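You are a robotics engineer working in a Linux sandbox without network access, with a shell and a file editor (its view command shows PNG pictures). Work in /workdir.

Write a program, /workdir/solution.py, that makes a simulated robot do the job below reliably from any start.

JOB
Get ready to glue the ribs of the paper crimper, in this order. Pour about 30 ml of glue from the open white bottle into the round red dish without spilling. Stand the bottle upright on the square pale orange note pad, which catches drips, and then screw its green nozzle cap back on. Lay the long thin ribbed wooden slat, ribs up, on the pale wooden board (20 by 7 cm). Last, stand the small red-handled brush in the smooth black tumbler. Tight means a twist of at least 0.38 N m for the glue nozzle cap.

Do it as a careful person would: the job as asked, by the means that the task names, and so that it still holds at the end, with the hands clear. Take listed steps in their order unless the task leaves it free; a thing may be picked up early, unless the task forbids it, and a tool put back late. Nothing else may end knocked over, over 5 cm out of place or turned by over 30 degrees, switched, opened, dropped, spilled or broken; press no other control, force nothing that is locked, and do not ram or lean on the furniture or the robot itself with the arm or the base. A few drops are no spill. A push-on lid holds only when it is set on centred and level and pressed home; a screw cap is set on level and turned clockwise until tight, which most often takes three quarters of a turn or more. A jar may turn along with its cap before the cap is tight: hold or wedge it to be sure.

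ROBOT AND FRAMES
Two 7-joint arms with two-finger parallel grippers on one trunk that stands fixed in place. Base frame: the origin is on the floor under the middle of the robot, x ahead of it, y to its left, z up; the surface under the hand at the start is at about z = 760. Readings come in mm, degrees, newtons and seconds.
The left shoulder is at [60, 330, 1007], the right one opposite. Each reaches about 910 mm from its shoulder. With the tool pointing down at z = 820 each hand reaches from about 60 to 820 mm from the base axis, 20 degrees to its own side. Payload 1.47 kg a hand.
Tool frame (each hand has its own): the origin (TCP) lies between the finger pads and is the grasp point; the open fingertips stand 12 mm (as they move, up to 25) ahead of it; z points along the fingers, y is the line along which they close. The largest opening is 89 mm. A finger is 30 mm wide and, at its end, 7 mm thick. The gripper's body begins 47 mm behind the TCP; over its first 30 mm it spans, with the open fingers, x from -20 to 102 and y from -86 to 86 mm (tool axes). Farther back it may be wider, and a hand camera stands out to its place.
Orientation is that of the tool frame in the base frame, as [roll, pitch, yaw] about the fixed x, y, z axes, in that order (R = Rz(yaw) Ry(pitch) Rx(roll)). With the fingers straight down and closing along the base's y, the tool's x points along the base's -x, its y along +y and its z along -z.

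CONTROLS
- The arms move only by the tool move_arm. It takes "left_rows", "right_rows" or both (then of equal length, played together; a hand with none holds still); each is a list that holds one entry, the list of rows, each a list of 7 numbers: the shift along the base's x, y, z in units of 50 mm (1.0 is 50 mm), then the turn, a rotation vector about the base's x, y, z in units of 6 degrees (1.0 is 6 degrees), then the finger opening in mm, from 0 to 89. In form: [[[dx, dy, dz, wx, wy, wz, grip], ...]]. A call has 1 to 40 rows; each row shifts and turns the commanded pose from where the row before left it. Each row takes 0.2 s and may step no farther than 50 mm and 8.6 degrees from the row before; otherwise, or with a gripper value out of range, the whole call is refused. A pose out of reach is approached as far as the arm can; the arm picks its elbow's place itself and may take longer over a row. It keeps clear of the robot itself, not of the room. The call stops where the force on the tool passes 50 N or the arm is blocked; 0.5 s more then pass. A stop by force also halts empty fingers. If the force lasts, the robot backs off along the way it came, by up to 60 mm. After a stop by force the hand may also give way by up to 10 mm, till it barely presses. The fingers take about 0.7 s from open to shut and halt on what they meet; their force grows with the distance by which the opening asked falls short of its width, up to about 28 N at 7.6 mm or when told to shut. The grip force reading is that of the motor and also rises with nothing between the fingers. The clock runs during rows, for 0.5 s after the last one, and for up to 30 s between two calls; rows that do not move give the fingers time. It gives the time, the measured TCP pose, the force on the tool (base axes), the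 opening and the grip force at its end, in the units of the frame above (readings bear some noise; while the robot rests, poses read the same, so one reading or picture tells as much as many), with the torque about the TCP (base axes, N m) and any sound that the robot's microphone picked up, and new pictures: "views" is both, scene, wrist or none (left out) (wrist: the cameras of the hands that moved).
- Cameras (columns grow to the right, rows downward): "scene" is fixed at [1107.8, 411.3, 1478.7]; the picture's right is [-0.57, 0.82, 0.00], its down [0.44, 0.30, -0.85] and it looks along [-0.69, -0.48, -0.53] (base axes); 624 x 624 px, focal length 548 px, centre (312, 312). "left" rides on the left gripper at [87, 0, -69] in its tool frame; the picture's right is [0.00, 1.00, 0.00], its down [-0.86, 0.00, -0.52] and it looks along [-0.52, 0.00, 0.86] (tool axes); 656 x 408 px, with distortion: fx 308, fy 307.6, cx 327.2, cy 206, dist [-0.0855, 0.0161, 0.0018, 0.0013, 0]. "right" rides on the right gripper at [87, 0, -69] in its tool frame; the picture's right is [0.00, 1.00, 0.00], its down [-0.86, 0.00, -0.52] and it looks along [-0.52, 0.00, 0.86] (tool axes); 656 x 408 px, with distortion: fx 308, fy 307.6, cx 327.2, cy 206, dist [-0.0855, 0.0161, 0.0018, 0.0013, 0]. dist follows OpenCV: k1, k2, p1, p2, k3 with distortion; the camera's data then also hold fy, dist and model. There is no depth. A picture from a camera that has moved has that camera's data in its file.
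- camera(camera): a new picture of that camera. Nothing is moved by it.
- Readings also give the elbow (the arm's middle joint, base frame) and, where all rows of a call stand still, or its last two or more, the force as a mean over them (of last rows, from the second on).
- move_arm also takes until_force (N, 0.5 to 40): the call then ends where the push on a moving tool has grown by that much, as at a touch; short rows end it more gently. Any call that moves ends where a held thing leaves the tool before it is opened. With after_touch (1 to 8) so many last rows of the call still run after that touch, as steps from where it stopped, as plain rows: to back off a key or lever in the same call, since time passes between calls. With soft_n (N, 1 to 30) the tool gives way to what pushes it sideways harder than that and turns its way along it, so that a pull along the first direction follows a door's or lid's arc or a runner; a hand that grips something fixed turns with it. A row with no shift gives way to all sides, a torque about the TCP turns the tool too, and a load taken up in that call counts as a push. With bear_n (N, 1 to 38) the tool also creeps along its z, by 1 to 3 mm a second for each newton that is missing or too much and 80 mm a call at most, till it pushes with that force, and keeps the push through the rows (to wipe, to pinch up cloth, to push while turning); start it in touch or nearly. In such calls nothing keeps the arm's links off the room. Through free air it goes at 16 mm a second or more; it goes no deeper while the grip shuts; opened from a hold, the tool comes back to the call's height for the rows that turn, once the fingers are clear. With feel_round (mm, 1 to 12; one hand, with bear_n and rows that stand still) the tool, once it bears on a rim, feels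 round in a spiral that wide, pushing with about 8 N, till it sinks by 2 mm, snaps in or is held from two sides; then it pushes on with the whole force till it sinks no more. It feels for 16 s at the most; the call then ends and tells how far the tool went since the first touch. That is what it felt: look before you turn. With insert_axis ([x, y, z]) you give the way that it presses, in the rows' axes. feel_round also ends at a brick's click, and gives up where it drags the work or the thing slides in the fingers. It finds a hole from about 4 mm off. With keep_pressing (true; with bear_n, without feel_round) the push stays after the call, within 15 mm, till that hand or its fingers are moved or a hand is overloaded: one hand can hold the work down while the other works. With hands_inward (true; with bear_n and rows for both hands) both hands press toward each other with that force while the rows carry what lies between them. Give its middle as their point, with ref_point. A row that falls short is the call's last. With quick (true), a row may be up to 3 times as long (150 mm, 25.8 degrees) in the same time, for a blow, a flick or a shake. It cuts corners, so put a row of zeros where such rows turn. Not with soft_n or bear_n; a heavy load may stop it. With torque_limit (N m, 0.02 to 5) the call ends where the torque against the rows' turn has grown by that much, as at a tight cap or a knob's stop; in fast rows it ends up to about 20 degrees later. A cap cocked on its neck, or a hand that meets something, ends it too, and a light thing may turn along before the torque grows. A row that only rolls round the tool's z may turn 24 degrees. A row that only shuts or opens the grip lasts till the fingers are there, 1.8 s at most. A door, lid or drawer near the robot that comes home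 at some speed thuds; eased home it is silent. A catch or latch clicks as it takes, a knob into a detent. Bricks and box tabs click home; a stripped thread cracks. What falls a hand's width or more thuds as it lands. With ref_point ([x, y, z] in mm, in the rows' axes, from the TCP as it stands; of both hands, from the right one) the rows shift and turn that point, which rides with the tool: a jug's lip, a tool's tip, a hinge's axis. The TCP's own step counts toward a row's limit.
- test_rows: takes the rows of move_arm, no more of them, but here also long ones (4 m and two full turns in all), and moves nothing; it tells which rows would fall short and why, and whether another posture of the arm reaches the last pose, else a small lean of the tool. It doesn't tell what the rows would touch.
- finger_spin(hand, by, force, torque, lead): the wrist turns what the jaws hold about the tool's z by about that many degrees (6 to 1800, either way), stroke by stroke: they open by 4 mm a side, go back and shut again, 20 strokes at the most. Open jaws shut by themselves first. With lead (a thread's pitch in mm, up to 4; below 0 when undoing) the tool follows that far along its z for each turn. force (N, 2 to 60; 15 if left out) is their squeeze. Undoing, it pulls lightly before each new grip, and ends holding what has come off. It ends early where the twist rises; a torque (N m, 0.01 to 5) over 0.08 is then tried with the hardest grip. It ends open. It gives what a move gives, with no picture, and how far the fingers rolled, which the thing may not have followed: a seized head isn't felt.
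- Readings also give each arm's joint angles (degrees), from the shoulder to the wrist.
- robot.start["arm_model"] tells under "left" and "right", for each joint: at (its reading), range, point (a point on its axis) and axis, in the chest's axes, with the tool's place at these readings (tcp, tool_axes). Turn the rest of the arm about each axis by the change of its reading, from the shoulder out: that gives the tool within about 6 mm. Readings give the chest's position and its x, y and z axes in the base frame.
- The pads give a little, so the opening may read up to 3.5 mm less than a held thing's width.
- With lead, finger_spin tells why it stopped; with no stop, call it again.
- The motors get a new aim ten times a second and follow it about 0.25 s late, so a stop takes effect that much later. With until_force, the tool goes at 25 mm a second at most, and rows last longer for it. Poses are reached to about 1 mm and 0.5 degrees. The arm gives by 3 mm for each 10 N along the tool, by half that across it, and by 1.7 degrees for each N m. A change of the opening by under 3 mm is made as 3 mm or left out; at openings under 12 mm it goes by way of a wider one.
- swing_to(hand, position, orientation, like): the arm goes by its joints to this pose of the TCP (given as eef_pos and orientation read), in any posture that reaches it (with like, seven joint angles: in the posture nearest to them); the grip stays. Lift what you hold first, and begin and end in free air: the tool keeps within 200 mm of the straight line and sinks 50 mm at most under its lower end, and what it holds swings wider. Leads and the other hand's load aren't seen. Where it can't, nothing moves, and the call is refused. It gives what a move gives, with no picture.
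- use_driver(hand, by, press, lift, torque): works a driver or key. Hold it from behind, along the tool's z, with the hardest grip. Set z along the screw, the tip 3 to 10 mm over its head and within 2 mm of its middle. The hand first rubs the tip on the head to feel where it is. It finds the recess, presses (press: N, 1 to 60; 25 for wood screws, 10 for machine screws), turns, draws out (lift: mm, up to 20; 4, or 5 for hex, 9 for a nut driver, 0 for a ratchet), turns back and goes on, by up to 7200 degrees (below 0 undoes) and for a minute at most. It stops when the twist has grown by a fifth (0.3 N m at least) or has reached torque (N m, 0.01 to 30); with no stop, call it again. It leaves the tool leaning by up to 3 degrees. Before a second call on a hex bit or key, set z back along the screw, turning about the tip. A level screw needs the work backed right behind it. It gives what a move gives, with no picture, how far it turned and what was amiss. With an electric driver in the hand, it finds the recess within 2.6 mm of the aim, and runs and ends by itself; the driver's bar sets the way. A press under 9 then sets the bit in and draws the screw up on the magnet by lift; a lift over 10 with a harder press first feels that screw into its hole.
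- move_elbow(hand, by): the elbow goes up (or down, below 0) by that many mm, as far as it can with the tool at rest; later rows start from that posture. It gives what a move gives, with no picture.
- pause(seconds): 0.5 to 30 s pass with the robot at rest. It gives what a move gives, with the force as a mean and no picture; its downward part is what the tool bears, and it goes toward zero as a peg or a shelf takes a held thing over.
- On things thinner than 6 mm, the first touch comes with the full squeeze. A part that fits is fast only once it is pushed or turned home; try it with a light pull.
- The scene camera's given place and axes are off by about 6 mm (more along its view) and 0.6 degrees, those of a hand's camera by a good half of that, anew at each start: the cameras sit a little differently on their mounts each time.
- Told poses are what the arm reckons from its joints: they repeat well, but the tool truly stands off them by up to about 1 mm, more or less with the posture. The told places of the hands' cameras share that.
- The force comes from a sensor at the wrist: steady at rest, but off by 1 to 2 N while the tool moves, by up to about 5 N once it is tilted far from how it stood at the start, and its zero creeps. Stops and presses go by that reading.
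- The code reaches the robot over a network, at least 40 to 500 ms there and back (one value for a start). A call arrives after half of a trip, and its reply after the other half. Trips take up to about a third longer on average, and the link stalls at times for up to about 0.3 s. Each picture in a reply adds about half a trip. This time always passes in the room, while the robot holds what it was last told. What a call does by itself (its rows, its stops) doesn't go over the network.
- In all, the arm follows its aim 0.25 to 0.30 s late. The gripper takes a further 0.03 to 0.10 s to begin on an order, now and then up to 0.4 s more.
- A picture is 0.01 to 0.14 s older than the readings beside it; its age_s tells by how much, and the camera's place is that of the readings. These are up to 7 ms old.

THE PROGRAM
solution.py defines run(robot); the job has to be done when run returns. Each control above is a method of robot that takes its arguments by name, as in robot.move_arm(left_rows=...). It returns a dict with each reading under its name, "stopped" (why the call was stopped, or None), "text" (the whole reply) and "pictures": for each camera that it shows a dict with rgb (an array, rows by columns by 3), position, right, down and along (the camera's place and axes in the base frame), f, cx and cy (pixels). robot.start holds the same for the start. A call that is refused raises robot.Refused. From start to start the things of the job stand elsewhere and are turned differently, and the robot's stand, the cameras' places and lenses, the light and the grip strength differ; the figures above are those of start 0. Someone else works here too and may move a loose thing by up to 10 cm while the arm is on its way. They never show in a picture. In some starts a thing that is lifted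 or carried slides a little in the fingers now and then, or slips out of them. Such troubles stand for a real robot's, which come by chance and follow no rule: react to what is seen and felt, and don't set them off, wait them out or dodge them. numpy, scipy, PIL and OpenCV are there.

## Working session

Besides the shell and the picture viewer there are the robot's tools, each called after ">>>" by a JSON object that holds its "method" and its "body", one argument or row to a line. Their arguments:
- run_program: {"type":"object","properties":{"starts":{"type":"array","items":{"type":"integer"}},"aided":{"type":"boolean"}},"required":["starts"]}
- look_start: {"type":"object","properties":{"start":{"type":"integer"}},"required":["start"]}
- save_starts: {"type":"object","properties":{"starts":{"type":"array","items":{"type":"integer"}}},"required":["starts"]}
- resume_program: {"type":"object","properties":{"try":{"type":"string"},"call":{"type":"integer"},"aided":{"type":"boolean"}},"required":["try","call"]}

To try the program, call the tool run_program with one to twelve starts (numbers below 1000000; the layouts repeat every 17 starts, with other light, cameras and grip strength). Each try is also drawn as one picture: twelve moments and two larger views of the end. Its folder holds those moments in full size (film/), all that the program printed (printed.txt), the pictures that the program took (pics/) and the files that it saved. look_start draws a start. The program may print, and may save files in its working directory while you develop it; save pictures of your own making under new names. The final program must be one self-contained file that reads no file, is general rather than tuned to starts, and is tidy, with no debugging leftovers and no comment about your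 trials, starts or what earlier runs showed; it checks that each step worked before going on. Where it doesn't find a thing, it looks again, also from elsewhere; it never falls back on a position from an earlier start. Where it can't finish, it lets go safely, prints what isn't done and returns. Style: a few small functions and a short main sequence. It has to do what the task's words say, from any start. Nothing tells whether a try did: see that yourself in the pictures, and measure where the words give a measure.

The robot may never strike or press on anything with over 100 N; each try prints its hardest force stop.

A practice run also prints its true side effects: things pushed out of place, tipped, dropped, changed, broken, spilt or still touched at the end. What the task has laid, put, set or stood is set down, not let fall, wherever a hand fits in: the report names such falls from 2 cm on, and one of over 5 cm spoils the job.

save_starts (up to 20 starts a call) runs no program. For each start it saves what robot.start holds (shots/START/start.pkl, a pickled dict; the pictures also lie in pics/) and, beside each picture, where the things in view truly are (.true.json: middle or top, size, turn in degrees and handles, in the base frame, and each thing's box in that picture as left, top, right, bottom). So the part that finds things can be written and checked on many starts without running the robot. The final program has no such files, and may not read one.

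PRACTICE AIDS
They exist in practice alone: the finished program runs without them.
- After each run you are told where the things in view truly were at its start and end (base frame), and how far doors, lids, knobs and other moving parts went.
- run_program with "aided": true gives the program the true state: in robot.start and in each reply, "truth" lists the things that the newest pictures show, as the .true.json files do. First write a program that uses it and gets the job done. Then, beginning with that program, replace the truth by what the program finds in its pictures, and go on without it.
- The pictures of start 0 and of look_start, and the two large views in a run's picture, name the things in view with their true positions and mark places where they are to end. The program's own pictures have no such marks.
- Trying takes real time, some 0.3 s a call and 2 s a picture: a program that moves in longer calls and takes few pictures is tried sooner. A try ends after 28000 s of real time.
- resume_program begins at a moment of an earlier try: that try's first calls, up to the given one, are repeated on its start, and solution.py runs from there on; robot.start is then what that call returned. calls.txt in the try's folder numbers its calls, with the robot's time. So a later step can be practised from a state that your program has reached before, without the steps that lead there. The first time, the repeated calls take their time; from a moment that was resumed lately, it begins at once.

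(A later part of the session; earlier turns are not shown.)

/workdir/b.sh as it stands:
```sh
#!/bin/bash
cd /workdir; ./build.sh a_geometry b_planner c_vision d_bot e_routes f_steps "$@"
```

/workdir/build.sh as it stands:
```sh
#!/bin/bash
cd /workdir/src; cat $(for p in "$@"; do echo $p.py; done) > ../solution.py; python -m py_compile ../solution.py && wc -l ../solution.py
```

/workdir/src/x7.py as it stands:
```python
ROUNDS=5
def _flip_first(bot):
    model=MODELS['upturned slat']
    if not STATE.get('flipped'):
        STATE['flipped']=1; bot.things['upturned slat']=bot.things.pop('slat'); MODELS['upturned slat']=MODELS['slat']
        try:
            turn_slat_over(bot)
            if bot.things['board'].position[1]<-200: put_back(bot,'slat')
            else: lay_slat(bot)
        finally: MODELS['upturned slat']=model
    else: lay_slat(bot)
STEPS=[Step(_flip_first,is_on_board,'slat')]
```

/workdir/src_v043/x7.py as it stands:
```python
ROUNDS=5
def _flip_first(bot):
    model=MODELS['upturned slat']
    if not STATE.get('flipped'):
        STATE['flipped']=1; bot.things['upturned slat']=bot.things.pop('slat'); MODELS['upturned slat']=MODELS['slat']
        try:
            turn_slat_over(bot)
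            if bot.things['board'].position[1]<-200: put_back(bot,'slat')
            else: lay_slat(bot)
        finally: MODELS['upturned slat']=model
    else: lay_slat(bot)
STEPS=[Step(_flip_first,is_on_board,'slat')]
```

```bash
cd /workdir && grep -h "slat" runs/044_start308/log.txt runs/045_start311/log.txt | cut -c1-200; sed -i 's/^STEPS=\[Step(_flip_first.*/STEPS=[Step(_flip_first,is_on_board,"slat")]/; s/^ROUNDS=5/ROUNDS=7/' src/x7.py; ./b.sh z_dev x7
```

```text
[ 18 t= 545.3] find slat score 0.73/461 [574.0, -115.0, 760.0] 25.0 err [0.5, -0.2, 0.5] yaw -0 tilt 0/0
[ 18 t= 545.3] find slat score 0.19/393 [566.0, -221.0, 772.0] 78.0 err [-6.8, -105.8, 12.5] yaw 53 tilt 0/0
[ 18 t= 545.3] lay_slat/set_down/take/swing plan 0.6 right {'side': 0, 'along': -20, 'lean': 0, 'end': 0, 'height': 30, 'slide': 0} [53.0, 14.0, -34.0, 95.0, 8.0, 73.0, -8.0]
[ 20 t= 577.4] lay_slat/set_down/take/seize/watch slat score 0.68/61 moved [1.4, -1.0, 0.0] [0.0, 0.0, 0.0] err [2.2, -0.6, 0.5] yaw -0 tilt 0/0
[ 20 t= 577.4] lay_slat/set_down/take/seize/watch slat score 0.68/63 moved [1.1, -1.0, 0.0] [0.0, 0.0, 0.0] err [1.9, -0.7, 0.5] yaw -0 tilt 0/0
[ 22 t= 579.8] lay_slat/set_down/take/seize/watch slat score 0.72/61 moved [-0.2, 1.0, 0.0] [0.0, 0.0, -0.0] err [1.6, 0.3, 0.5] yaw -0 tilt 0/0
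[ 22 t= 579.8] lay_slat/set_down/take/seize/watch slat score 0.72/61 moved [-0.2, 1.0, 0.0] [0.0, 0.0, -0.0] err [1.6, 0.2, 0.5] yaw -0 tilt 0/0
[ 24 t= 581.6] lay_slat/set_down/take/seize/watch slat score 0.73/59 moved [-1.5, -0.4, 0.0] [0.0, 0.0, 0.0] err [0.4, -0.7, 0.5] yaw -0 tilt 0/0
[ 24 t= 581.6] lay_slat/set_down/take/seize/watch slat score 0.73/59 moved [-1.6, -0.4, 0.0] [0.0, 0.0, 0.0] err [0.4, -0.8, 0.5] yaw -0 tilt 0/0
[ 26 t= 583.3] lay_slat/set_down/take/seize/watch slat score 0.72/57 moved [0.9, -0.3, 0.0] [0.0, 0.0, -0.0] err [1.4, -0.6, 0.5] yaw -0 tilt 0/0
[ 26 t= 583.3] lay_slat/set_down/take/seize/watch slat score 0.71/57 moved [0.3, -0.3, 0.0] [0.0, 0.0, -0.0] err [0.8, -0.8, 0.5] yaw -0 tilt 0/0
[ 29 t= 588.8] lay_slat/set_down/take/seize/touch_down/play right [555.7, -124.5, 783.8] [-179.9, 0.0, 25.0] F [0.4, 0.2, -0.5] T [-0.03, 0.05, 0.01] w 36.0 the force on the tool changed by
[ 30 t= 590.4] lay_slat/set_down/take/seize/shut_on/jaws right [555.7, -124.4, 784.6] [-179.9, 0.0, 25.0] F [0.4, 0.1, 0.8] T [-0.01, 0.02, 0.02] w 19.6 
[ 31 t= 590.4] lay_slat/set_down/take/seize/watch slat score 0.59/51 moved [-8.0, -0.1, 0.0] [0.0, 0.0, 0.0] err [-5.8, -3.0, 0.5] yaw 0 tilt 0/0
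[ 31 t= 590.4] lay_slat/set_down/take/seize/watch slat score 0.60/52 moved [-31.7, -0.3, 0.0] [0.0, 0.0, 0.0] err [-27.2, -13.2, 0.5] yaw -0 tilt 0/0
[ 35 t= 598.8] lay_slat/set_down/touch_down/play right [598.6, -256.1, 796.9] [179.9, -0.1, 78.4] F [0.7, 0.2, -0.1] T [-0.03, 0.11, 0.0] w 19.6 the force on the tool changed by
[ 58 t= 632.2] find slat score 0.69/321 [605.0, -245.0, 760.0] 78.0 err [2.6, -8.5, -11.5] yaw 0 tilt 0/0
[ 58 t= 632.2] find slat score 0.75/307 [603.0, -237.0, 772.0] 78.0 err [1.4, -1.2, 0.5] yaw 0 tilt 0/0
[105 t= 742.3] find slat score 0.71/320 [605.0, -242.0, 760.0] 78.0 err [3.0, -6.5, -11.5] yaw 0 tilt 0/0
[105 t= 742.3] find slat score 0.74/304 [603.0, -237.0, 772.0] 78.0 err [1.3, -1.1, 0.5] yaw 0 tilt 0/0
[ 18 t= 710.2] find slat score 0.21/140 [802.0, 153.0, 760.0] -259.0 err [93.1, 121.0, 0.5] yaw 18 tilt 0/180
[ 18 t= 710.2] find slat score 0.09/473 [491.0, -152.0, 772.0] 84.0 err [-218.3, -183.6, 12.5] yaw 1 tilt 0/180
[ 18 t= 710.2] find upturned slat score 0.61/208 [711.0, 33.0, 760.0] 83.0 err [2.2, 1.3, 0.5] yaw 0 tilt 0/180
[ 18 t= 710.2] find upturned slat score 0.17/64 [549.0, -189.0, 772.0] -256.0 err [-160.2, -220.8, 12.5] yaw 21 tilt 0/180
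[ 18 t= 710.2] lay_slat/turn_slat_over/take/swing plan 11.3 left {'side': 0, 'along': 40, 'lean': 12, 'end': 0, 'height': 150, 'out': 450} [14.0, 24.0, 6.0, 79.0, 10.0, 74.0, 100.0]
[ 20 t= 742.9] lay_slat/turn_slat_over/take/seize/watch upturned slat score 0.65/39 moved [1.8, 4.3, 0.0] [0.0, 0.0, -0.0] err [-1.8, 3.6, 0.5] yaw 0 tilt 0/180
[ 20 t= 742.9] lay_slat/turn_slat_over/take/seize/watch upturned slat score 0.65/39 moved [1.9, 4.1, 0.0] [0.0, 0.0, -0.0] err [-1.7, 3.6, 0.5] yaw 0 tilt 0/180
[ 22 t= 745.7] lay_slat/turn_slat_over/take/seize/watch upturned slat score 0.58/43 moved [-1.2, -1.8, 0.0] [0.0, 0.0, -0.0] err [-0.2, 2.1, 0.5] yaw 0 tilt 0/180
[ 22 t= 745.7] lay_slat/turn_slat_over/take/seize/watch upturned slat score 0.59/43 moved [-2.3, -1.7, 0.0] [0.0, 0.0, -0.0] err [-0.4, 1.1, 0.5] yaw 0 tilt 0/180
[ 24 t= 747.7] lay_slat/turn_slat_over/take/seize/watch upturned slat score 0.56/41 moved [1.6, 0.7, 0.0] [0.0, 0.0, 0.0] err [-0.6, 3.8, 0.5] yaw 0 tilt 0/180
[ 24 t= 747.7] lay_slat/turn_slat_over/take/seize/watch upturned slat score 0.57/41 moved [3.1, 0.6, 0.0] [0.0, 0.0, -0.0] err [-0.4, 5.2, 0.5] yaw 0 tilt 0/180
[ 27 t= 750.7] lay_slat/turn_slat_over/take/seize/watch upturned slat score 0.61/41 moved [2.1, -0.2, 0.0] [0.0, 0.0, 0.0] err [-0.1, 5.9, 0.5] yaw 0 tilt 0/180
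[ 27 t= 750.7] lay_slat/turn_slat_over/take/seize/watch upturned slat score 0.61/41 moved [2.0, -0.1, 0.0] [0.0, 0.0, 0.0] err [-0.3, 5.8, 0.5] yaw 0 tilt 0/180
[ 30 t= 756.8] lay_slat/turn_slat_over/take/seize/touch_down/play left [712.9, 77.7, 785.8] [-179.7, 11.9, 83.5] F [0.3, 0.1, 0.7] T [-0.01, 0.07, 0.01] w 35.7 the force on the tool changed by
[ 31 t= 758.4] lay_slat/turn_slat_over/take/seize/shut_on/jaws left [713.1, 77.7, 786.4] [-180.0, 11.9, 82.9] F [0.3, 0.1, 1.9] T [0.0, 0.07, 0.01] w 19.5 
[ 32 t= 758.4] lay_slat/turn_slat_over/take/seize/watch upturned slat score 0.50/33 moved [3.8, -0.2, 0.0] [0.0, 0.0, -0.0] err [0.5, 9.7, 0.5] yaw -0 tilt 0/180
[ 32 t= 758.4] lay_slat/turn_slat_over/take/seize/watch upturned slat score 0.49/33 moved [3.9, -0.3, 0.0] [0.0, 0.0, -0.0] err [0.6, 9.8, 0.5] yaw -0 tilt 0/180
[ 34 t= 764.2] lay_slat/turn_slat_over/swing plan 0.7 right {'way': 1} [126.0, -46.0, -138.0, 112.0, -124.0, -79.0, 129.0]
[ 35 t= 767.2] POSTURE lay_slat/turn_slat_over/swing/begin right [126.0, -46.0, -138.0, 112.0, -124.0, -79.0, 129.0] -> [79.0, -87.0, -89.0, 139.0, 3.0, 52.0, -2.0]
[ 38 t= 775.3] lay_slat/turn_slat_over/jaws right [449.6, -130.7, 1013.0] [90.1, 0.0, 180.0] F [0.8, -0.4, 1.0] T [-0.28, -0.03, 0.11] w 4.8 
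[ 43 t= 786.6] lay_slat/turn_slat_over/shut_on/jaws left [448.5, 39.7, 1032.7] [-180.0, 12.1, 90.1] F [-1.8, 1.3, 1.0] T [-0.01, 0.12, -0.07] w 19.5 
[ 48 t= 797.8] lay_slat/set_down/take plan 5.2 left {'side': 0, 'along': 0, 'lean': 0, 'end': 0, 'height': 190, 'slide': 0} [26.0, -4.0, 6.0, 113.0, 12.0, 65.0, 118.0]
[ 52 t= 806.8] lay_slat/set_down/touch_down/play left [533.9, -97.3, 798.5] [180.0, 12.0, 84.6] F [0.1, 0.1, 0.6] T [0.04, 0.04, 0.02] w 19.5 the force on the tool changed by
[ 75 t= 844.1] find slat score 0.72/488 [532.0, -154.0, 760.0] 84.0 err [2.2, -7.8, -11.5] yaw 0 tilt 0/0
[ 75 t= 844.1] find slat score 0.80/484 [532.0, -144.0, 772.0] 84.0 err [1.9, 1.9, 0.5] yaw -0 tilt 0/0
[122 t= 950.1] find slat score 0.75/493 [533.0, -149.0, 760.0] 84.0 err [2.9, -2.5, -11.5] yaw 0 tilt 0/0
[122 t= 950.1] find slat score 0.81/485 [532.0, -144.0, 772.0] 84.0 err [2.0, 2.2, 0.5] yaw 0 tilt 0/0
1467 ../solution.py
```

>>> {"method": "run_program", "body": {
  "starts": [313,314,315,317],
  "aided": true
}}

```text
start 313: the program ran to its end; ended at 394 s after 179 calls; force stops 0; side effects: none; picture: runs/046_start313/film.png
truly, at the start (base frame, mm): white glue bottle middle [572.0, 70.0, 823.0], turned 149.0 degrees; glue dish middle [370.0, 119.0, 783.0], turned -156.0 degrees; sticky notes middle [370.0, -70.0, 765.0], turned -21.0 degrees; three-rib crimper slat middle [785.0, -90.0, 763.0], turned -166.0 degrees; scrap board middle [594.0, -129.0, 766.0], turned -89.0 degrees; glue brush middle [423.0, -242.0, 765.0], turned 133.0 degrees; black tumbler middle [727.0, 94.0, 823.0], turned 51.0 degrees; glue nozzle cap middle [460.0, -50.0, 783.0], turned 90.0 degrees; stapler arm middle [585.0, 272.0, 801.0], turned to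 -0.0 degrees (shut 0.0, open 9.0)
truly, at the end (base frame, mm): white glue bottle middle [572.0, 70.0, 823.0], turned 149.0 degrees; glue dish middle [370.0, 119.0, 783.0], turned -156.0 degrees; sticky notes middle [370.0, -70.0, 765.0], turned -21.0 degrees; three-rib crimper slat middle [598.0, -125.0, 774.0], turned 91.0 degrees; scrap board middle [598.0, -128.0, 766.0], turned -89.0 degrees; glue brush middle [423.0, -242.0, 765.0], turned 133.0 degrees; black tumbler middle [727.0, 94.0, 823.0], turned 51.0 degrees; glue stick cap middle [480.0, 480.0, 842.0], turned 90.0 degrees; glue stick middle [480.0, 480.0, 804.0], turned 90.0 degrees; bone folder middle [390.0, 530.0, 763.0], turned 90.0 degrees; yardstick middle [320.0, 650.0, 761.0], turned 90.0 degrees; spring clamp arm middle [432.0, 699.0, 773.0], turned to -0.0 degrees (shut 0.0, open 36.0); finished prop bag middle [550.0, -600.0, 783.0]; spring clamp middle [463.0, 695.0, 773.0], turned 90.0 degrees
truly, parts that move: stapler arm turns from 0 (shut) to 9 (open) degrees: -0 at the start, -0 to -0 on the way, -0 at the end; binder clip handle turns from 0 (shut) to 42 (open) degrees: -0 at the start, -0 to -0 on the way, -0 at the end; binder clip handle turns from 0 (shut) to 42 (open) degrees: -0 at the start, -0 to -0 on the way, -0 at the end; binder clip handle turns from 0 (shut) to 42 (open) degrees: -0 at the start, -0 to -0 on the way, -0 at the end; spring clamp arm turns from 0 (shut) to 36 (open) degrees: -0 at the start, -0 to -0 on the way, -0 at the end
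[91] Beginning again: the arm has no posture for the way.
[179] Done, with about 2 ml of glue in the dish.

start 314: the program ran to its end; ended at 270 s after 146 calls; force stops 0; side effects: none; picture: runs/046_start314/film.png
truly, at the start (base frame, mm): white glue bottle middle [603.0, -241.0, 823.0], turned -153.0 degrees; glue dish middle [463.0, 152.0, 783.0], turned -92.0 degrees; sticky notes middle [306.0, 88.0, 765.0], turned 94.0 degrees; three-rib crimper slat middle [678.0, -273.0, 762.0], turned -91.0 degrees; scrap board middle [559.0, -381.0, 766.0], turned 130.0 degrees; glue brush middle [332.0, -168.0, 765.0], turned 67.0 degrees; black tumbler middle [720.0, 56.0, 823.0], turned -123.0 degrees; glue nozzle cap middle [460.0, -100.0, 783.0], turned 90.0 degrees; stapler arm middle [585.0, 221.0, 801.0], turned to -0.0 degrees (shut 0.0, open 9.0)
truly, at the end (base frame, mm): white glue bottle middle [603.0, -241.0, 823.0], turned -153.0 degrees; glue dish middle [463.0, 152.0, 783.0], turned -92.0 degrees; sticky notes middle [306.0, 88.0, 765.0], turned 94.0 degrees; three-rib crimper slat middle [559.0, -379.0, 774.0], turned 130.0 degrees; scrap board middle [557.0, -382.0, 766.0], turned 129.0 degrees; glue brush middle [332.0, -168.0, 765.0], turned 67.0 degrees; black tumbler middle [720.0, 56.0, 823.0], turned -123.0 degrees; glue stick cap middle [480.0, 430.0, 842.0], turned 90.0 degrees; glue stick middle [480.0, 430.0, 804.0], turned 90.0 degrees; bone folder middle [390.0, 480.0, 763.0], turned 90.0 degrees; yardstick middle [320.0, 600.0, 761.0], turned 90.0 degrees; spring clamp arm middle [432.0, 649.0, 773.0], turned to -0.0 degrees (shut 0.0, open 36.0); spring clamp middle [463.0, 645.0, 773.0], turned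 90.0 degrees; finished prop bag middle [550.0, -650.0, 783.0]
truly, parts that move: stapler arm turns from 0 (shut) to 9 (open) degrees: -0 at the start, -0 to -0 on the way, -0 at the end; binder clip handle turns from 0 (shut) to 42 (open) degrees: -0 at the start, -0 to -0 on the way, -0 at the end; binder clip handle turns from 0 (shut) to 42 (open) degrees: -0 at the start, -0 to -0 on the way, -0 at the end; left glasses arm turns from 0 (shut) to 72 (open) degrees: 0 at the start, 0 to 0 on the way, 0 at the end; spring clamp arm turns from 0 (shut) to 36 (open) degrees: -0 at the start, -0 to -0 on the way, -0 at the end; binder clip handle turns from 0 (shut) to 42 (open) degrees: -0 at the start, -0 to -0 on the way, -0 at the end
[47] Beginning again: no way was found that is in reach and clear.
[51] Putting the slat back: no way was found that is in reach and clear.
[146] Done, with about 2 ml of glue in the dish.

start 315: the program ran to its end; ended at 362 s after 165 calls; force stops 0; side effects: none; picture: runs/046_start315/film.png
truly, at the start (base frame, mm): white glue bottle middle [533.0, -19.0, 823.0], turned -30.0 degrees; glue dish middle [432.0, 323.0, 783.0], turned -102.0 degrees; sticky notes middle [262.0, -58.0, 765.0], turned 132.0 degrees; three-rib crimper slat middle [677.0, -117.0, 762.0], turned -84.0 degrees; scrap board middle [505.0, -159.0, 766.0], turned 5.0 degrees; glue brush middle [318.0, -360.0, 765.0], turned -8.0 degrees; black tumbler middle [557.0, 105.0, 823.0], turned 133.0 degrees; glue nozzle cap middle [410.0, -50.0, 783.0], turned 90.0 degrees
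truly, at the end (base frame, mm): white glue bottle middle [533.0, -18.0, 823.0], turned -32.0 degrees; glue dish middle [432.0, 323.0, 783.0], turned -102.0 degrees; sticky notes middle [262.0, -58.0, 765.0], turned 132.0 degrees; three-rib crimper slat middle [505.0, -163.0, 774.0], turned 5.0 degrees; scrap board middle [506.0, -164.0, 766.0], turned 5.0 degrees; glue brush middle [318.0, -360.0, 765.0], turned -8.0 degrees; black tumbler middle [557.0, 105.0, 823.0], turned 133.0 degrees; glue stick cap middle [430.0, 480.0, 842.0], turned 90.0 degrees; glue stick middle [430.0, 480.0, 804.0], turned 90.0 degrees; bone folder middle [340.0, 530.0, 763.0], turned 90.0 degrees; finished prop bag middle [500.0, -600.0, 783.0]; yardstick middle [270.0, 650.0, 761.0], turned 90.0 degrees; spring clamp arm middle [382.0, 699.0, 773.0], turned to -0.0 degrees (shut 0.0, open 36.0); spring clamp middle [413.0, 695.0, 773.0], turned 90.0 degrees; stapler arm middle [535.0, 272.0, 801.0], turned to -0.0 degrees (shut 0.0, open 9.0); stapler middle [535.0, 270.0, 776.0], turned 98.0 degrees
truly, parts that move: stapler arm turns from 0 (shut) to 9 (open) degrees: -0 at the start, -0 to -0 on the way, -0 at the end; binder clip handle turns from 0 (shut) to 42 (open) degrees: -0 at the start, -0 to -0 on the way, -0 at the end; binder clip handle turns from 0 (shut) to 42 (open) degrees: -0 at the start, -0 to -0 on the way, -0 at the end; spring clamp arm turns from 0 (shut) to 36 (open) degrees: -0 at the start, -0 to -0 on the way, -0 at the end; binder clip handle turns from 0 (shut) to 42 (open) degrees: -0 at the start, -0 to -0 on the way, -0 at the end
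[99] Beginning again: the fingers did not close on the slat.
[165] Done, with about 2 ml of glue in the dish.

start 317: the program ran to its end; ended at 255 s after 132 calls; force stops 0; side effects: none; picture: runs/046_start317/film.png
truly, at the start (base frame, mm): white glue bottle middle [756.0, -6.0, 823.0], turned 85.0 degrees; glue dish middle [428.0, 214.0, 783.0], turned -169.0 degrees; sticky notes middle [407.0, -134.0, 765.0], turned -56.0 degrees; three-rib crimper slat middle [672.0, -131.0, 762.0], turned -99.0 degrees; scrap board middle [546.0, -136.0, 766.0], turned 105.0 degrees; glue brush middle [423.0, -313.0, 765.0], turned 164.0 degrees; black tumbler middle [775.0, 176.0, 823.0], turned 111.0 degrees; glue nozzle cap middle [460.0, -50.0, 783.0], turned 90.0 degrees; stapler arm middle [585.0, 272.0, 801.0], turned to -0.0 degrees (shut 0.0, open 9.0)
truly, at the end (base frame, mm): white glue bottle middle [756.0, -6.0, 823.0], turned 85.0 degrees; glue dish middle [428.0, 214.0, 783.0], turned -169.0 degrees; sticky notes middle [407.0, -134.0, 765.0], turned -56.0 degrees; three-rib crimper slat middle [547.0, -138.0, 774.0], turned -76.0 degrees; scrap board middle [547.0, -135.0, 766.0], turned 105.0 degrees; glue brush middle [423.0, -313.0, 765.0], turned 164.0 degrees; black tumbler middle [775.0, 176.0, 823.0], turned 111.0 degrees; glue stick cap middle [480.0, 480.0, 842.0], turned 90.0 degrees; glue stick middle [480.0, 480.0, 804.0], turned 90.0 degrees; bone folder middle [390.0, 530.0, 763.0], turned 90.0 degrees; yardstick middle [320.0, 650.0, 761.0], turned 90.0 degrees; spring clamp arm middle [432.0, 699.0, 773.0], turned to -0.0 degrees (shut 0.0, open 36.0); finished prop bag middle [550.0, -600.0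, 783.0]; spring clamp middle [463.0, 695.0, 773.0], turned 90.0 degrees
truly, parts that move: stapler arm turns from 0 (shut) to 9 (open) degrees: -0 at the start, -0 to -0 on the way, -0 at the end; binder clip handle turns from 0 (shut) to 42 (open) degrees: -0 at the start, -0 to -0 on the way, -0 at the end; binder clip handle turns from 0 (shut) to 42 (open) degrees: -0 at the start, -0 to -0 on the way, -0 at the end; spring clamp arm turns from 0 (shut) to 36 (open) degrees: -0 at the start, -0 to -0 on the way, -0 at the end; binder clip handle turns from 0 (shut) to 42 (open) degrees: -0 at the start, -0 to -0 on the way, -0 at the end
[132] Done, with about 2 ml of glue in the dish.
```

```bash
cd /workdir && for s in 313 314 315 317; do echo == $s; grep -h "find.*slat\|Beginning\|Putting\|slat.* plan\|POSTURE\|REFUSED\|touch_down\|shut_on" runs/046_start$s/log.txt | sed 's/lay_slat\///; s/turn_slat_over/TSO/' | cut -c1-190; done
```

```text
== 313
[  3 t=   9.2] POSTURE survey/go_to/swing/begin right [51.0, 6.0, -34.0, 112.0, -10.0, 35.0, 24.0] -> [42.0, 5.0, -26.0, 112.0, -11.0, 35.0, 25.0]
[ 18 t=  27.8] find slat score 0.74/228 [785.0, -90.0, 760.0] 13.0 err [-0.2, 0.2, -0.5] yaw -1 tilt 0/3
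[ 18 t=  27.8] find slat score 0.13/459 [554.0, -100.0, 772.0] -269.0 err [-230.9, -9.8, 11.5] yaw 77 tilt 0/3
[ 18 t=  27.8] TSO/take/swing plan 5.0 right {'side': 0, 'along': -20, 'lean': -12, 'end': 180, 'height': 60, 'out': 450} [66.0, 24.0, -52.0, 92.0, 20.0, 62.0, -3.0]
[ 29 t=  66.8] TSO/take/seize/touch_down/play right [763.4, -95.4, 787.0] [-180.0, -12.1, 13.4] F [0.0, 0.3, 0.8] T [-0.02, 0.01, 0.0] w 35.6 the force on the tool changed by
[ 30 t=  68.3] TSO/take/seize/shut_on/jaws right [763.4, -95.3, 787.9] [179.6, -11.9, 13.5] F [-0.2, 0.8, 2.0] T [0.05, -0.04, 0.0] w 19.7 
[ 33 t=  74.1] TSO/swing plan 0.7 left {'way': 1} [108.0, -75.0, -103.0, 107.0, -159.0, -60.0, -19.0]
[ 41 t=  93.5] TSO/shut_on/jaws right [449.2, 20.1, 1033.3] [-179.9, -11.6, -89.8] F [-1.0, -0.1, 0.5] T [0.02, 0.01, 0.03] w 19.7 
[ 46 t= 104.4] set_down/take plan 2.0 right {'side': 0, 'along': -10, 'lean': 0, 'end': 180, 'height': 190, 'slide': 0} [100.0, 39.0, -80.0, 84.0, 28.0, 93.0, 112.0]
[ 50 t= 113.3] set_down/touch_down/play right [593.9, -107.9, 799.7] [179.8, -11.7, -89.4] F [-0.7, -0.3, 1.0] T [0.08, -0.04, 0.01] w 19.7 the force on the tool changed by
[ 56 t= 125.2] POSTURE survey/go_to/swing/begin left [147.0, -98.0, -51.0, 108.0, -118.0, 116.0, 55.0] -> [134.0, -77.0, -66.0, 106.0, -98.0, 95.0, 61.0]
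[ 73 t= 146.7] find slat score 0.13/497 [557.0, -85.0, 760.0] -270.0 err [-36.7, 43.6, -11.5] yaw 0 tilt 0/180
[ 73 t= 146.7] find slat score 0.14/459 [555.0, -79.0, 772.0] -270.0 err [-39.3, 49.6, 0.5] yaw 0 tilt 0/180
[ 73 t= 146.7] find upturned slat score 0.53/100 [596.0, -131.0, 760.0] -270.0 err [1.9, -1.6, -11.5] yaw 0 tilt 0/180
[ 73 t= 146.7] find upturned slat score 0.67/102 [593.0, -128.0, 772.0] -269.0 err [-1.0, 0.7, 0.5] yaw 1 tilt 0/180
[ 73 t= 146.7] TSO/take/swing plan 0.5 right {'side': 180, 'along': 0, 'lean': 0, 'end': 180, 'height': 150, 'out': 400} [35.0, 19.0, -17.0, 86.0, 6.0, 76.0, 106.0]
[ 84 t= 192.1] TSO/take/seize/touch_down/play right [594.1, -125.5, 796.6] [179.9, -0.2, -90.0] F [-0.3, 0.3, 0.7] T [0.03, -0.03, 0.0] w 35.1 the force on the tool changed by
[ 85 t= 193.6] TSO/take/seize/shut_on/jaws right [594.1, -125.5, 797.2] [-179.9, 0.3, -90.0] F [-0.2, -0.3, 2.7] T [0.05, -0.03, -0.02] w 19.7 
[ 88 t= 201.7] TSO/swing plan 0.6 left {'way': 1} [99.0, -72.0, -103.0, 119.0, -157.0, -58.0, -23.0]
[ 89 t= 205.9] POSTURE TSO/swing/begin left [99.0, -72.0, -103.0, 119.0, -157.0, -58.0, -23.0] -> [68.0, -68.0, -87.0, 147.0, 26.0, 58.0, 160.0]
[ 90 t= 210.3] POSTURE TSO/swing/begin left [120.0, -40.0, -138.0, 124.0, -124.0, -79.0, 123.0] -> [69.0, -77.0, -88.0, 147.0, 16.0, 55.0, -12.0]
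[ 91 t= 211.4] POSTURE TSO/swing/begin left [-62.0, 41.0, 44.0, 124.0, -125.0, -78.0, 124.0] -> [69.0, -77.0, -88.0, 147.0, 16.0, 55.0, -12.0]
Beginning again: the arm has no posture for the way.
[100 t= 228.6] unload/put_back/set_down/touch_down/play right [594.3, -122.3, 797.5] [-179.9, -0.1, -179.9] F [-0.4, 0.1, 0.6] T [0.0, -0.05, 0.0] w 19.7 the force on the tool changed by
[123 t= 263.3] find slat score 0.13/276 [750.0, -74.0, 760.0] 0.0 err [159.1, 47.7, -11.5] yaw 0 tilt 0/180
[123 t= 263.3] find slat score 0.14/435 [611.0, -103.0, 772.0] -0.0 err [20.0, 19.0, 0.5] yaw -0 tilt 0/180
[123 t= 263.3] find upturned slat score 0.75/245 [596.0, -125.0, 760.0] -1.0 err [4.8, -2.6, -11.5] yaw -1 tilt 0/180
[123 t= 263.3] find upturned slat score 0.84/246 [591.0, -122.0, 772.0] 0.0 err [-0.2, 0.1, 0.5] yaw 0 tilt 0/180
[123 t= 263.3] TSO/take/swing plan 0.3 right {'side': 0, 'along': 0, 'lean': 0, 'end': 0, 'height': 60, 'out': 500} [52.0, 23.0, -39.0, 86.0, 14.0, 77.0, 12.0]
[134 t= 309.1] TSO/take/seize/touch_down/play right [590.5, -121.4, 796.4] [-180.0, 0.0, 0.2] F [-0.5, 0.0, 1.0] T [-0.01, -0.04, -0.01] w 35.6 the force on the tool changed by
[135 t= 310.6] TSO/take/seize/shut_on/jaws right [590.6, -122.0, 797.0] [-180.0, 0.0, 0.2] F [0.2, -0.6, 2.8] T [-0.05, -0.01, 0.0] w 19.7 
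[138 t= 315.9] TSO/swing plan 1.1 left {'way': -1} [134.0, -52.0, -141.0, 97.0, -124.0, -80.0, 136.0]
[139 t= 319.1] POSTURE TSO/swing/begin left [134.0, -52.0, -141.0, 97.0, -124.0, -80.0, 136.0] -> [92.0, -54.0, -99.0, 126.0, 40.0, 64.0, -30.0]
[147 t= 338.8] TSO/shut_on/jaws right [500.4, -0.7, 1030.6] [179.8, 0.2, 90.0] F [-0.6, -0.1, 0.6] T [0.03, -0.06, 0.05] w 19.7 
[152 t= 349.8] POSTURE TSO/clear_away/park/go_to/swing/begin left [82.0, -84.0, -36.0, 115.0, -54.0, 133.0, 35.0] -> [61.0, -67.0, -43.0, 118.0, -44.0, 114.0, 20.0]
[152 t= 349.8] set_down/take plan 2.1 right {'side': 0, 'along': -10, 'lean': 0, 'end': 0, 'height': 190, 'slide': 0} [53.0, 15.0, -19.0, 89.0, 5.0, 77.0, -56.0]
[156 t= 358.7] set_down/touch_down/play right [597.8, -126.7, 797.3] [-179.6, 0.0, 91.3] F [-0.7, 0.0, 1.2] T [0.02, -0.06, 0.01] w 19.2 the force on the tool changed by
[179 t= 393.4] find slat score 0.67/397 [598.0, -126.0, 760.0] -269.0 err [0.0, -0.5, -11.5] yaw 0 tilt 0/0
[179 t= 393.4] find slat score 0.78/385 [598.0, -124.0, 772.0] -269.0 err [-0.4, 0.9, 0.5] yaw 0 tilt 0/0
== 314
[ 18 t=  21.2] find slat score 0.67/231 [677.0, -272.0, 760.0] 89.0 err [-0.7, 1.1, 0.5] yaw 0 tilt 0/0
[ 18 t=  21.2] find slat score 0.12/256 [582.0, -366.0, 772.0] -230.0 err [-96.4, -92.7, 12.5] yaw 41 tilt 0/0
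[ 18 t=  21.2] TSO/take/swing plan 2.1 right {'side': 0, 'along': -30, 'lean': 0, 'end': 0, 'height': 190, 'out': 450} [128.0, -58.0, -84.0, 84.0, -58.0, 98.0, -53.0]
[ 29 t=  56.6] TSO/take/seize/touch_down/play right [677.0, -304.4, 784.6] [-179.8, 0.0, 88.8] F [-0.5, -0.2, 0.5] T [0.01, -0.02, 0.0] w 36.0 the force on the tool changed by
[ 30 t=  57.8] TSO/take/seize/shut_on/jaws right [677.3, -304.2, 785.5] [-179.8, 0.0, 88.8] F [0.8, 0.0, 1.8] T [-0.02, -0.02, 0.01] w 19.6 
[ 33 t=  63.3] TSO/swing plan 0.7 left {'way': -1} [127.0, -47.0, -139.0, 112.0, -124.0, -79.0, 129.0]
[ 34 t=  65.8] POSTURE TSO/swing/begin left [127.0, -47.0, -139.0, 112.0, -124.0, -79.0, 129.0] -> [79.0, -88.0, -89.0, 139.0, 3.0, 52.0, -2.0]
[ 42 t=  82.7] TSO/shut_on/jaws right [450.4, -29.7, 1031.5] [-179.9, 0.1, 90.1] F [-1.2, -0.8, 0.2] T [0.0, 0.0, -0.01] w 19.6 
[ 47 t=  92.4] POSTURE TSO/clear_away/park/go_to/swing/begin left [107.0, -97.0, -22.0, 111.0, -59.0, 155.0, 53.0] -> [61.0, -68.0, -43.0, 118.0, -44.0, 114.0, 20.0]
Beginning again: no way was found that is in reach and clear.
Putting the slat back: no way was found that is in reach and clear.
[ 64 t= 111.7] set_down/take plan 1.6 right {'side': 0, 'along': 10, 'lean': 0, 'end': 0, 'height': 150, 'slide': 0} [146.0, -46.0, -79.0, 100.0, -45.0, 91.0, -20.0]
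[ 68 t= 133.1] set_down/touch_down/play right [573.6, -399.9, 797.4] [-179.7, -0.3, 129.3] F [-0.1, 0.2, 0.1] T [-0.01, -0.04, 0.01] w 19.2 the force on the tool changed by
[ 91 t= 159.3] find slat score 0.12/263 [602.0, -374.0, 760.0] -230.0 err [48.3, 2.3, -11.5] yaw 1 tilt 0/180
[ 91 t= 159.3] find slat score 0.12/243 [604.0, -372.0, 772.0] -229.0 err [50.1, 3.8, 0.5] yaw 2 tilt 0/180
[ 91 t= 159.3] find upturned slat score 0.70/113 [556.0, -383.0, 760.0] -231.0 err [2.3, -7.3, -11.5] yaw -0 tilt 0/180
[ 91 t= 159.3] find upturned slat score 0.84/115 [553.0, -374.0, 772.0] -231.0 err [-0.7, 1.6, 0.5] yaw 0 tilt 0/180
[ 91 t= 159.3] TSO/take/swing plan 0.4 right {'side': 180, 'along': -10, 'lean': 0, 'end': 180, 'height': 190, 'out': 400} [18.0, 5.0, -26.0, 104.0, 2.0, 71.0, 43.0]
[102 t= 199.9] TSO/take/seize/touch_down/play right [560.1, -383.1, 796.2] [179.8, 0.2, -50.5] F [-0.2, 0.2, 0.0] T [-0.03, -0.01, 0.01] w 36.0 the force on the tool changed by
[103 t= 200.9] TSO/take/seize/shut_on/jaws right [560.0, -382.8, 796.9] [179.9, 0.1, -50.4] F [1.0, 0.5, 1.7] T [0.02, -0.07, 0.02] w 19.6 
[106 t= 207.5] TSO/swing plan 0.6 left {'way': 1} [99.0, -73.0, -103.0, 119.0, -158.0, -57.0, -23.0]
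[114 t= 225.2] TSO/shut_on/jaws right [399.3, 10.0, 1031.6] [-179.7, -0.2, 90.0] F [-2.4, -0.5, 0.3] T [-0.05, 0.04, 0.0] w 19.6 
[119 t= 234.8] set_down/take plan 1.0 right {'side': 0, 'along': 10, 'lean': 0, 'end': 180, 'height': 100, 'slide': 0} [43.0, 0.0, 2.0, 106.0, 0.0, 74.0, -45.0]
[123 t= 244.5] set_down/touch_down/play right [553.0, -372.4, 797.0] [-179.9, -0.2, 130.1] F [-0.4, 0.4, 0.0] T [-0.05, -0.02, 0.02] w 19.6 the force on the tool changed by
[146 t= 270.1] find slat score 0.61/295 [563.0, -385.0, 760.0] -230.0 err [4.0, -5.7, -11.5] yaw 0 tilt 0/0
[146 t= 270.1] find slat score 0.65/297 [559.0, -378.0, 772.0] -230.0 err [-0.3, 1.4, 0.5] yaw 0 tilt 0/0
== 315
[ 18 t=  27.2] find slat score 0.75/366 [677.0, -116.0, 760.0] -264.0 err [-0.1, 1.0, 0.5] yaw 0 tilt 0/0
[ 18 t=  27.2] find slat score 0.14/449 [483.0, -124.0, 772.0] 5.0 err [-194.4, -6.6, 12.5] yaw 89 tilt 0/0
[ 18 t=  27.2] TSO/take/swing plan 0.4 right {'side': 180, 'along': 0, 'lean': 0, 'end': 0, 'height': 190, 'out': 500} [60.0, 38.0, -61.0, 75.0, 33.0, 85.0, 86.0]
[ 29 t=  67.2] TSO/take/seize/touch_down/play right [676.5, -117.6, 784.0] [179.9, 0.4, -83.6] F [-0.4, -0.1, 0.9] T [-0.01, -0.02, -0.01] w 36.0 the force on the tool changed by
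[ 30 t=  68.7] TSO/take/seize/shut_on/jaws right [676.3, -117.7, 784.8] [180.0, 0.3, -83.6] F [-0.3, -0.2, 1.8] T [0.0, -0.01, 0.0] w 19.7 
[ 33 t=  74.4] TSO/swing plan 1.2 left {'way': -1} [-46.0, 52.0, 39.0, 97.0, -124.0, -80.0, 136.0]
[ 34 t=  77.5] POSTURE TSO/swing/begin left [-46.0, 52.0, 39.0, 97.0, -124.0, -80.0, 136.0] -> [96.0, -41.0, -106.0, 125.0, 51.0, 74.0, -37.0]
[ 42 t=  98.5] TSO/shut_on/jaws right [500.0, 1.1, 1031.8] [-179.9, -0.1, -89.8] F [-0.4, 0.2, 0.0] T [-0.01, -0.05, -0.03] w 19.2 
[ 47 t= 109.5] POSTURE TSO/clear_away/park/go_to/swing/begin left [-80.0, 94.0, 154.0, 112.0, -58.0, 149.0, 48.0] -> [-126.0, 62.0, 136.0, 119.0, -40.0, 109.0, 14.0]
[ 47 t= 109.5] set_down/take plan 2.0 right {'side': 0, 'along': 0, 'lean': 0, 'end': 180, 'height': 190, 'slide': 0} [87.0, 26.0, -64.0, 87.0, 24.0, 81.0, 111.0]
[ 51 t= 120.4] set_down/touch_down/play right [505.3, -158.5, 796.9] [-179.7, 0.0, 4.7] F [0.1, 0.2, 0.8] T [-0.03, 0.04, 0.0] w 19.2 the force on the tool changed by
[ 74 t= 153.9] find slat score 0.19/159 [798.0, 159.0, 760.0] -259.0 err [293.4, 317.3, -11.5] yaw -84 tilt 0/180
[ 74 t= 153.9] find slat score 0.17/424 [525.0, -176.0, 772.0] 5.0 err [20.1, -17.8, 0.5] yaw -0 tilt 0/180
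[ 74 t= 153.9] find upturned slat score 0.68/115 [506.0, -160.0, 760.0] 4.0 err [1.3, -2.3, -11.5] yaw -1 tilt 0/180
[ 74 t= 153.9] find upturned slat score 0.78/117 [505.0, -159.0, 772.0] 5.0 err [0.2, -0.9, 0.5] yaw -0 tilt 0/180
[ 74 t= 153.9] TSO/take/swing plan 0.2 right {'side': 0, 'along': 0, 'lean': 0, 'end': 180, 'height': 30, 'out': 450} [39.0, -0.0, -18.0, 110.0, 0.0, 70.0, 17.0]
[ 85 t= 198.8] TSO/take/seize/touch_down/play right [505.1, -158.1, 796.2] [179.9, -0.2, 4.5] F [0.3, -0.1, 1.1] T [0.02, 0.01, 0.0] w 36.5 the force on the tool changed by
[ 86 t= 200.0] TSO/take/seize/shut_on/jaws right [505.4, -157.9, 797.3] [179.9, -0.3, 4.5] F [0.0, 0.6, 2.4] T [0.05, -0.08, -0.02] w 19.7 
[ 89 t= 205.1] TSO/swing plan 0.7 left {'way': -1} [-54.0, 47.0, 41.0, 112.0, -124.0, -79.0, 129.0]
[ 90 t= 209.9] POSTURE TSO/swing/begin left [-54.0, 47.0, 41.0, 112.0, -124.0, -79.0, 129.0] -> [-101.0, 90.0, 91.0, 139.0, -1.0, 52.0, 1.0]
[ 99 t= 230.1] TSO/shut_on/jaws right [449.4, -0.0, 1030.9] [-179.9, 0.2, -90.0] F [-0.1, -0.1, 0.1] T [0.01, -0.01, 0.0] w 0.0 
Beginning again: the fingers did not close on the slat.
[125 t= 271.4] find slat score 0.75/481 [458.0, 47.0, 760.0] -246.0 err [-0.5, 1.0, 0.5] yaw -0 tilt 0/0
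[125 t= 271.4] find slat score 0.12/481 [512.0, -128.0, 772.0] 5.0 err [52.9, -174.3, 12.5] yaw 71 tilt 0/0
[125 t= 271.4] set_down/take/swing plan 9.5 right {'side': 0, 'along': 30, 'lean': 0, 'end': 180, 'height': 150, 'slide': 0} [55.0, 17.0, -10.0, 89.0, 3.0, 75.0, -70.0]
[136 t= 317.4] set_down/take/seize/touch_down/play right [447.0, 72.4, 784.3] [179.9, -0.3, 114.2] F [-0.3, -0.2, 1.0] T [0.03, -0.02, 0.0] w 35.5 the force on the tool changed by
[137 t= 318.8] set_down/take/seize/shut_on/jaws right [446.7, 72.6, 784.9] [-180.0, -0.4, 114.2] F [-0.6, 0.1, 2.4] T [0.0, 0.06, -0.01] w 19.7 
[142 t= 329.2] set_down/touch_down/play right [476.0, -165.8, 797.6] [180.0, 0.1, -174.9] F [-0.4, -0.3, 0.9] T [0.02, -0.03, 0.01] w 19.7 the force on the tool changed by
[165 t= 361.8] find slat score 0.67/463 [507.0, -164.0, 760.0] 5.0 err [2.4, -1.3, -11.5] yaw -0 tilt 0/0
[165 t= 361.8] find slat score 0.75/435 [505.0, -163.0, 772.0] 5.0 err [-0.4, -0.2, 0.5] yaw 0 tilt 0/0
== 317
[ 18 t=  21.8] find slat score 0.77/320 [673.0, -131.0, 760.0] 81.0 err [1.5, -0.2, 0.5] yaw 0 tilt 0/0
[ 18 t=  21.8] find slat score 0.13/476 [515.0, -170.0, 772.0] -255.0 err [-157.3, -39.4, 12.5] yaw 24 tilt 0/0
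[ 18 t=  21.8] TSO/take/swing plan 0.8 right {'side': 0, 'along': 0, 'lean': 0, 'end': 0, 'height': 190, 'out': 500} [49.0, 29.0, -41.0, 78.0, 19.0, 80.0, -73.0]
[ 29 t=  56.4] TSO/take/seize/touch_down/play right [671.8, -133.6, 784.6] [180.0, -0.2, 81.1] F [0.0, 0.0, 0.6] T [-0.01, -0.01, 0.0] w 35.5 the force on the tool changed by
[ 30 t=  57.8] TSO/take/seize/shut_on/jaws right [672.0, -133.5, 785.2] [180.0, -0.3, 81.0] F [-0.4, 0.0, 2.6] T [0.02, 0.02, -0.01] w 19.5 
[ 33 t=  62.6] TSO/swing plan 1.2 left {'way': -1} [134.0, -52.0, -141.0, 97.0, -124.0, -80.0, 136.0]
[ 34 t=  65.5] POSTURE TSO/swing/begin left [134.0, -52.0, -141.0, 97.0, -124.0, -80.0, 136.0] -> [96.0, -42.0, -106.0, 125.0, 51.0, 73.0, -37.0]
[ 42 t=  83.2] TSO/shut_on/jaws right [500.9, 0.0, 1031.6] [179.8, -0.1, 89.9] F [1.9, -0.3, -0.1] T [0.06, -0.01, -0.1] w 19.5 
[ 47 t=  93.3] set_down/take plan 1.0 right {'side': 0, 'along': 0, 'lean': 0, 'end': 0, 'height': 100, 'slide': 0} [63.0, 16.0, -31.0, 89.0, 8.0, 78.0, -59.0]
[ 51 t= 101.0] set_down/touch_down/play right [547.8, -135.5, 797.4] [-179.7, 0.0, 104.9] F [0.0, -0.1, 0.4] T [0.02, 0.03, 0.01] w 19.2 the force on the tool changed by
[ 74 t= 128.8] find slat score 0.12/125 [765.0, 417.0, 760.0] 0.0 err [217.9, 550.4, -11.5] yaw 75 tilt 0/180
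[ 74 t= 128.8] find slat score 0.16/490 [534.0, -152.0, 772.0] -255.0 err [-12.8, -18.7, 0.5] yaw -0 tilt 0/180
[ 74 t= 128.8] find upturned slat score 0.69/125 [550.0, -136.0, 760.0] -256.0 err [3.3, -3.3, -11.5] yaw -1 tilt 0/180
[ 74 t= 128.8] find upturned slat score 0.77/130 [548.0, -132.0, 772.0] -255.0 err [0.9, 0.6, 0.5] yaw -0 tilt 0/180
[ 74 t= 128.8] TSO/take/swing plan 0.3 right {'side': 180, 'along': 0, 'lean': 0, 'end': 180, 'height': 60, 'out': 400} [69.0, 15.0, -53.0, 98.0, 12.0, 73.0, 89.0]
[ 85 t= 171.6] TSO/take/seize/touch_down/play right [547.4, -130.8, 796.6] [-180.0, -0.2, -74.9] F [0.0, -0.3, 0.0] T [0.01, 0.01, 0.0] w 35.5 the force on the tool changed by
[ 86 t= 172.6] TSO/take/seize/shut_on/jaws right [547.6, -131.1, 797.1] [-179.9, -0.1, -74.6] F [0.1, -0.2, 1.9] T [-0.05, 0.05, 0.0] w 19.5 
[ 89 t= 178.8] TSO/swing plan 0.6 left {'way': 1} [100.0, -71.0, -104.0, 119.0, -156.0, -58.0, -25.0]
[ 90 t= 182.7] POSTURE TSO/swing/begin left [100.0, -71.0, -104.0, 119.0, -156.0, -58.0, -25.0] -> [69.0, -68.0, -87.0, 147.0, 25.0, 58.0, 160.0]
[ 91 t= 186.9] POSTURE TSO/swing/begin left [-62.0, 42.0, 45.0, 124.0, -125.0, -77.0, 124.0] -> [69.0, -77.0, -88.0, 148.0, 16.0, 55.0, -12.0]
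[ 92 t= 187.8] POSTURE TSO/swing/begin left [123.0, -39.0, -141.0, 125.0, -122.0, -80.0, 121.0] -> [69.0, -77.0, -88.0, 148.0, 16.0, 55.0, -12.0]
[ 93 t= 192.7] POSTURE TSO/swing/begin left [-76.0, 59.0, 66.0, 121.0, -142.0, -64.0, -39.0] -> [-82.0, 81.0, 84.0, 118.0, -168.0, -55.0, -12.0]
[100 t= 205.8] TSO/shut_on/jaws right [400.5, -1.0, 1031.1] [179.8, 0.1, 89.8] F [0.3, -0.2, -0.4] T [-0.01, -0.02, -0.02] w 19.2 
[105 t= 215.0] set_down/take plan 1.0 right {'side': 180, 'along': 0, 'lean': 0, 'end': 0, 'height': 100, 'slide': 0} [65.0, -1.0, -20.0, 108.0, -1.0, 73.0, -45.0]
[109 t= 227.3] set_down/touch_down/play right [547.2, -135.6, 797.1] [179.9, -0.1, -75.5] F [-0.2, -0.2, 0.3] T [0.04, -0.03, 0.0] w 19.2 the force on the tool changed by
[115 t= 237.1] POSTURE survey/go_to/swing/begin left [-131.0, -6.0, 147.0, 112.0, -10.0, 35.0, 24.0] -> [-120.0, -6.0, 136.0, 112.0, -7.0, 35.0, 22.0]
[131 t= 253.2] POSTURE survey/park/go_to/swing/begin left [-91.0, 89.0, 147.0, 114.0, -56.0, 139.0, 40.0] -> [-126.0, 62.0, 136.0, 119.0, -40.0, 109.0, 15.0]
[132 t= 254.8] find slat score 0.65/444 [558.0, -176.0, 760.0] -255.0 err [11.5, -37.9, -11.5] yaw 1 tilt 0/0
[132 t= 254.8] find slat score 0.80/460 [548.0, -138.0, 772.0] -255.0 err [1.5, -0.3, 0.5] yaw 1 tilt 0/0
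```

```bash
cd /workdir && sed -n 86,104p runs/046_start315/calls.txt | tr '\n' ';'; echo; sed -n 33,44p runs/046_start315/calls.txt | tr '\n' ';'; echo; grep -A12 "^\[ 89 " runs/046_start315/log.txt | cut -c1-260; ls runs/046_start315/film
```

```text
86 200.0 s move_arm;87 200.4 s camera;88 201.8 s move_arm;89 205.1 s move_arm;90 209.9 s swing_to;91 214.0 s swing_to;92 216.3 s move_arm;93 217.7 s move_arm;94 219.2 s move_arm;95 220.2 s move_arm;96 222.6 s move_arm;97 227.0 s move_arm;98 228.4 s move_arm;99 230.1 s move_arm;100 231.4 s move_arm;101 232.4 s move_arm;102 234.1 s move_arm;103 237.9 s swing_to;104 239.2 s move_arm;
33 74.4 s move_arm;34 77.5 s swing_to;35 83.5 s swing_to;36 85.8 s move_arm;37 87.2 s move_arm;38 88.9 s move_arm;39 90.0 s move_arm;40 95.6 s move_arm;41 97.0 s move_arm;42 98.5 s move_arm;43 100.0 s move_arm;44 101.9 s move_arm;
[ 89 t= 205.1] lay_slat/turn_slat_over/swing plan 0.7 left {'way': -1} [-54.0, 47.0, 41.0, 112.0, -124.0, -79.0, 129.0]
[ 90 t= 209.9] POSTURE lay_slat/turn_slat_over/swing/begin left [-54.0, 47.0, 41.0, 112.0, -124.0, -79.0, 129.0] -> [-101.0, 90.0, 91.0, 139.0, -1.0, 52.0, 1.0]
[ 93 t= 217.7] lay_slat/turn_slat_over/jaws left [449.9, 130.9, 1013.0] [-89.9, -0.1, -179.8] F [0.0, 3.1, 1.5] T [0.07, 0.0, -0.09] w 34.3 
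[ 96 t= 222.6] lay_slat/turn_slat_over/play left [449.7, 129.6, 1012.5] [-90.2, -54.8, -179.7] F [0.0, -0.4, -0.2] T [-0.01, 0.0, -0.08] w 34.3 the held thing left the tool; th heard: thud
[ 99 t= 230.1] lay_slat/turn_slat_over/shut_on/jaws right [449.4, -0.0, 1030.9] [-179.9, 0.2, -90.0] F [-0.1, -0.1, 0.1] T [0.01, -0.01, 0.0] w 0.0 
Beginning again: the fingers did not close on the slat.
[125 t= 271.4] find pad score 0.69/118 [261.0, -58.0, 760.0] 44.0 err [-0.6, -0.1, -0.0] yaw 2 tilt 0/0
[125 t= 271.4] find board score 0.87/291 [506.0, -164.0, 760.0] 5.0 err [-0.2, 0.4, 0.0] yaw -0 tilt 0/0
[125 t= 271.4] find dish score 0.69/195 [430.0, 324.0, 760.0] 0.0 err [-2.3, 0.8, 0.0] yaw 0 tilt 0/0
[125 t= 271.4] find tumbler score 0.78/129 [556.0, 107.0, 760.0] 0.0 err [-1.0, 2.2, -0.5] yaw -0 tilt 0/0
[125 t= 271.4] find bottle score 0.67/408 [533.0, -17.0, 760.0] -215.0 err [-0.3, 1.2, -0.0] yaw -3 tilt 0/0
[125 t= 271.4] find bottle score 0.13/118 [230.0, -52.0, 770.0] -237.0 err [-303.5, -34.2, 10.0] yaw -25 tilt 0/0
[125 t= 271.4] find cap score 0.78/185 [410.0, -49.0, 760.0] 0.0 err [0.4, 1.1, 0.0] yaw 0 tilt 0/0
00_0s.png
01_23s.png
02_61s.png
03_84s.png
04_102s.png
05_117s.png
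06_141s.png
07_187s.png
08_223s.png
09_265s.png
10_321s.png
11_362s.png
```

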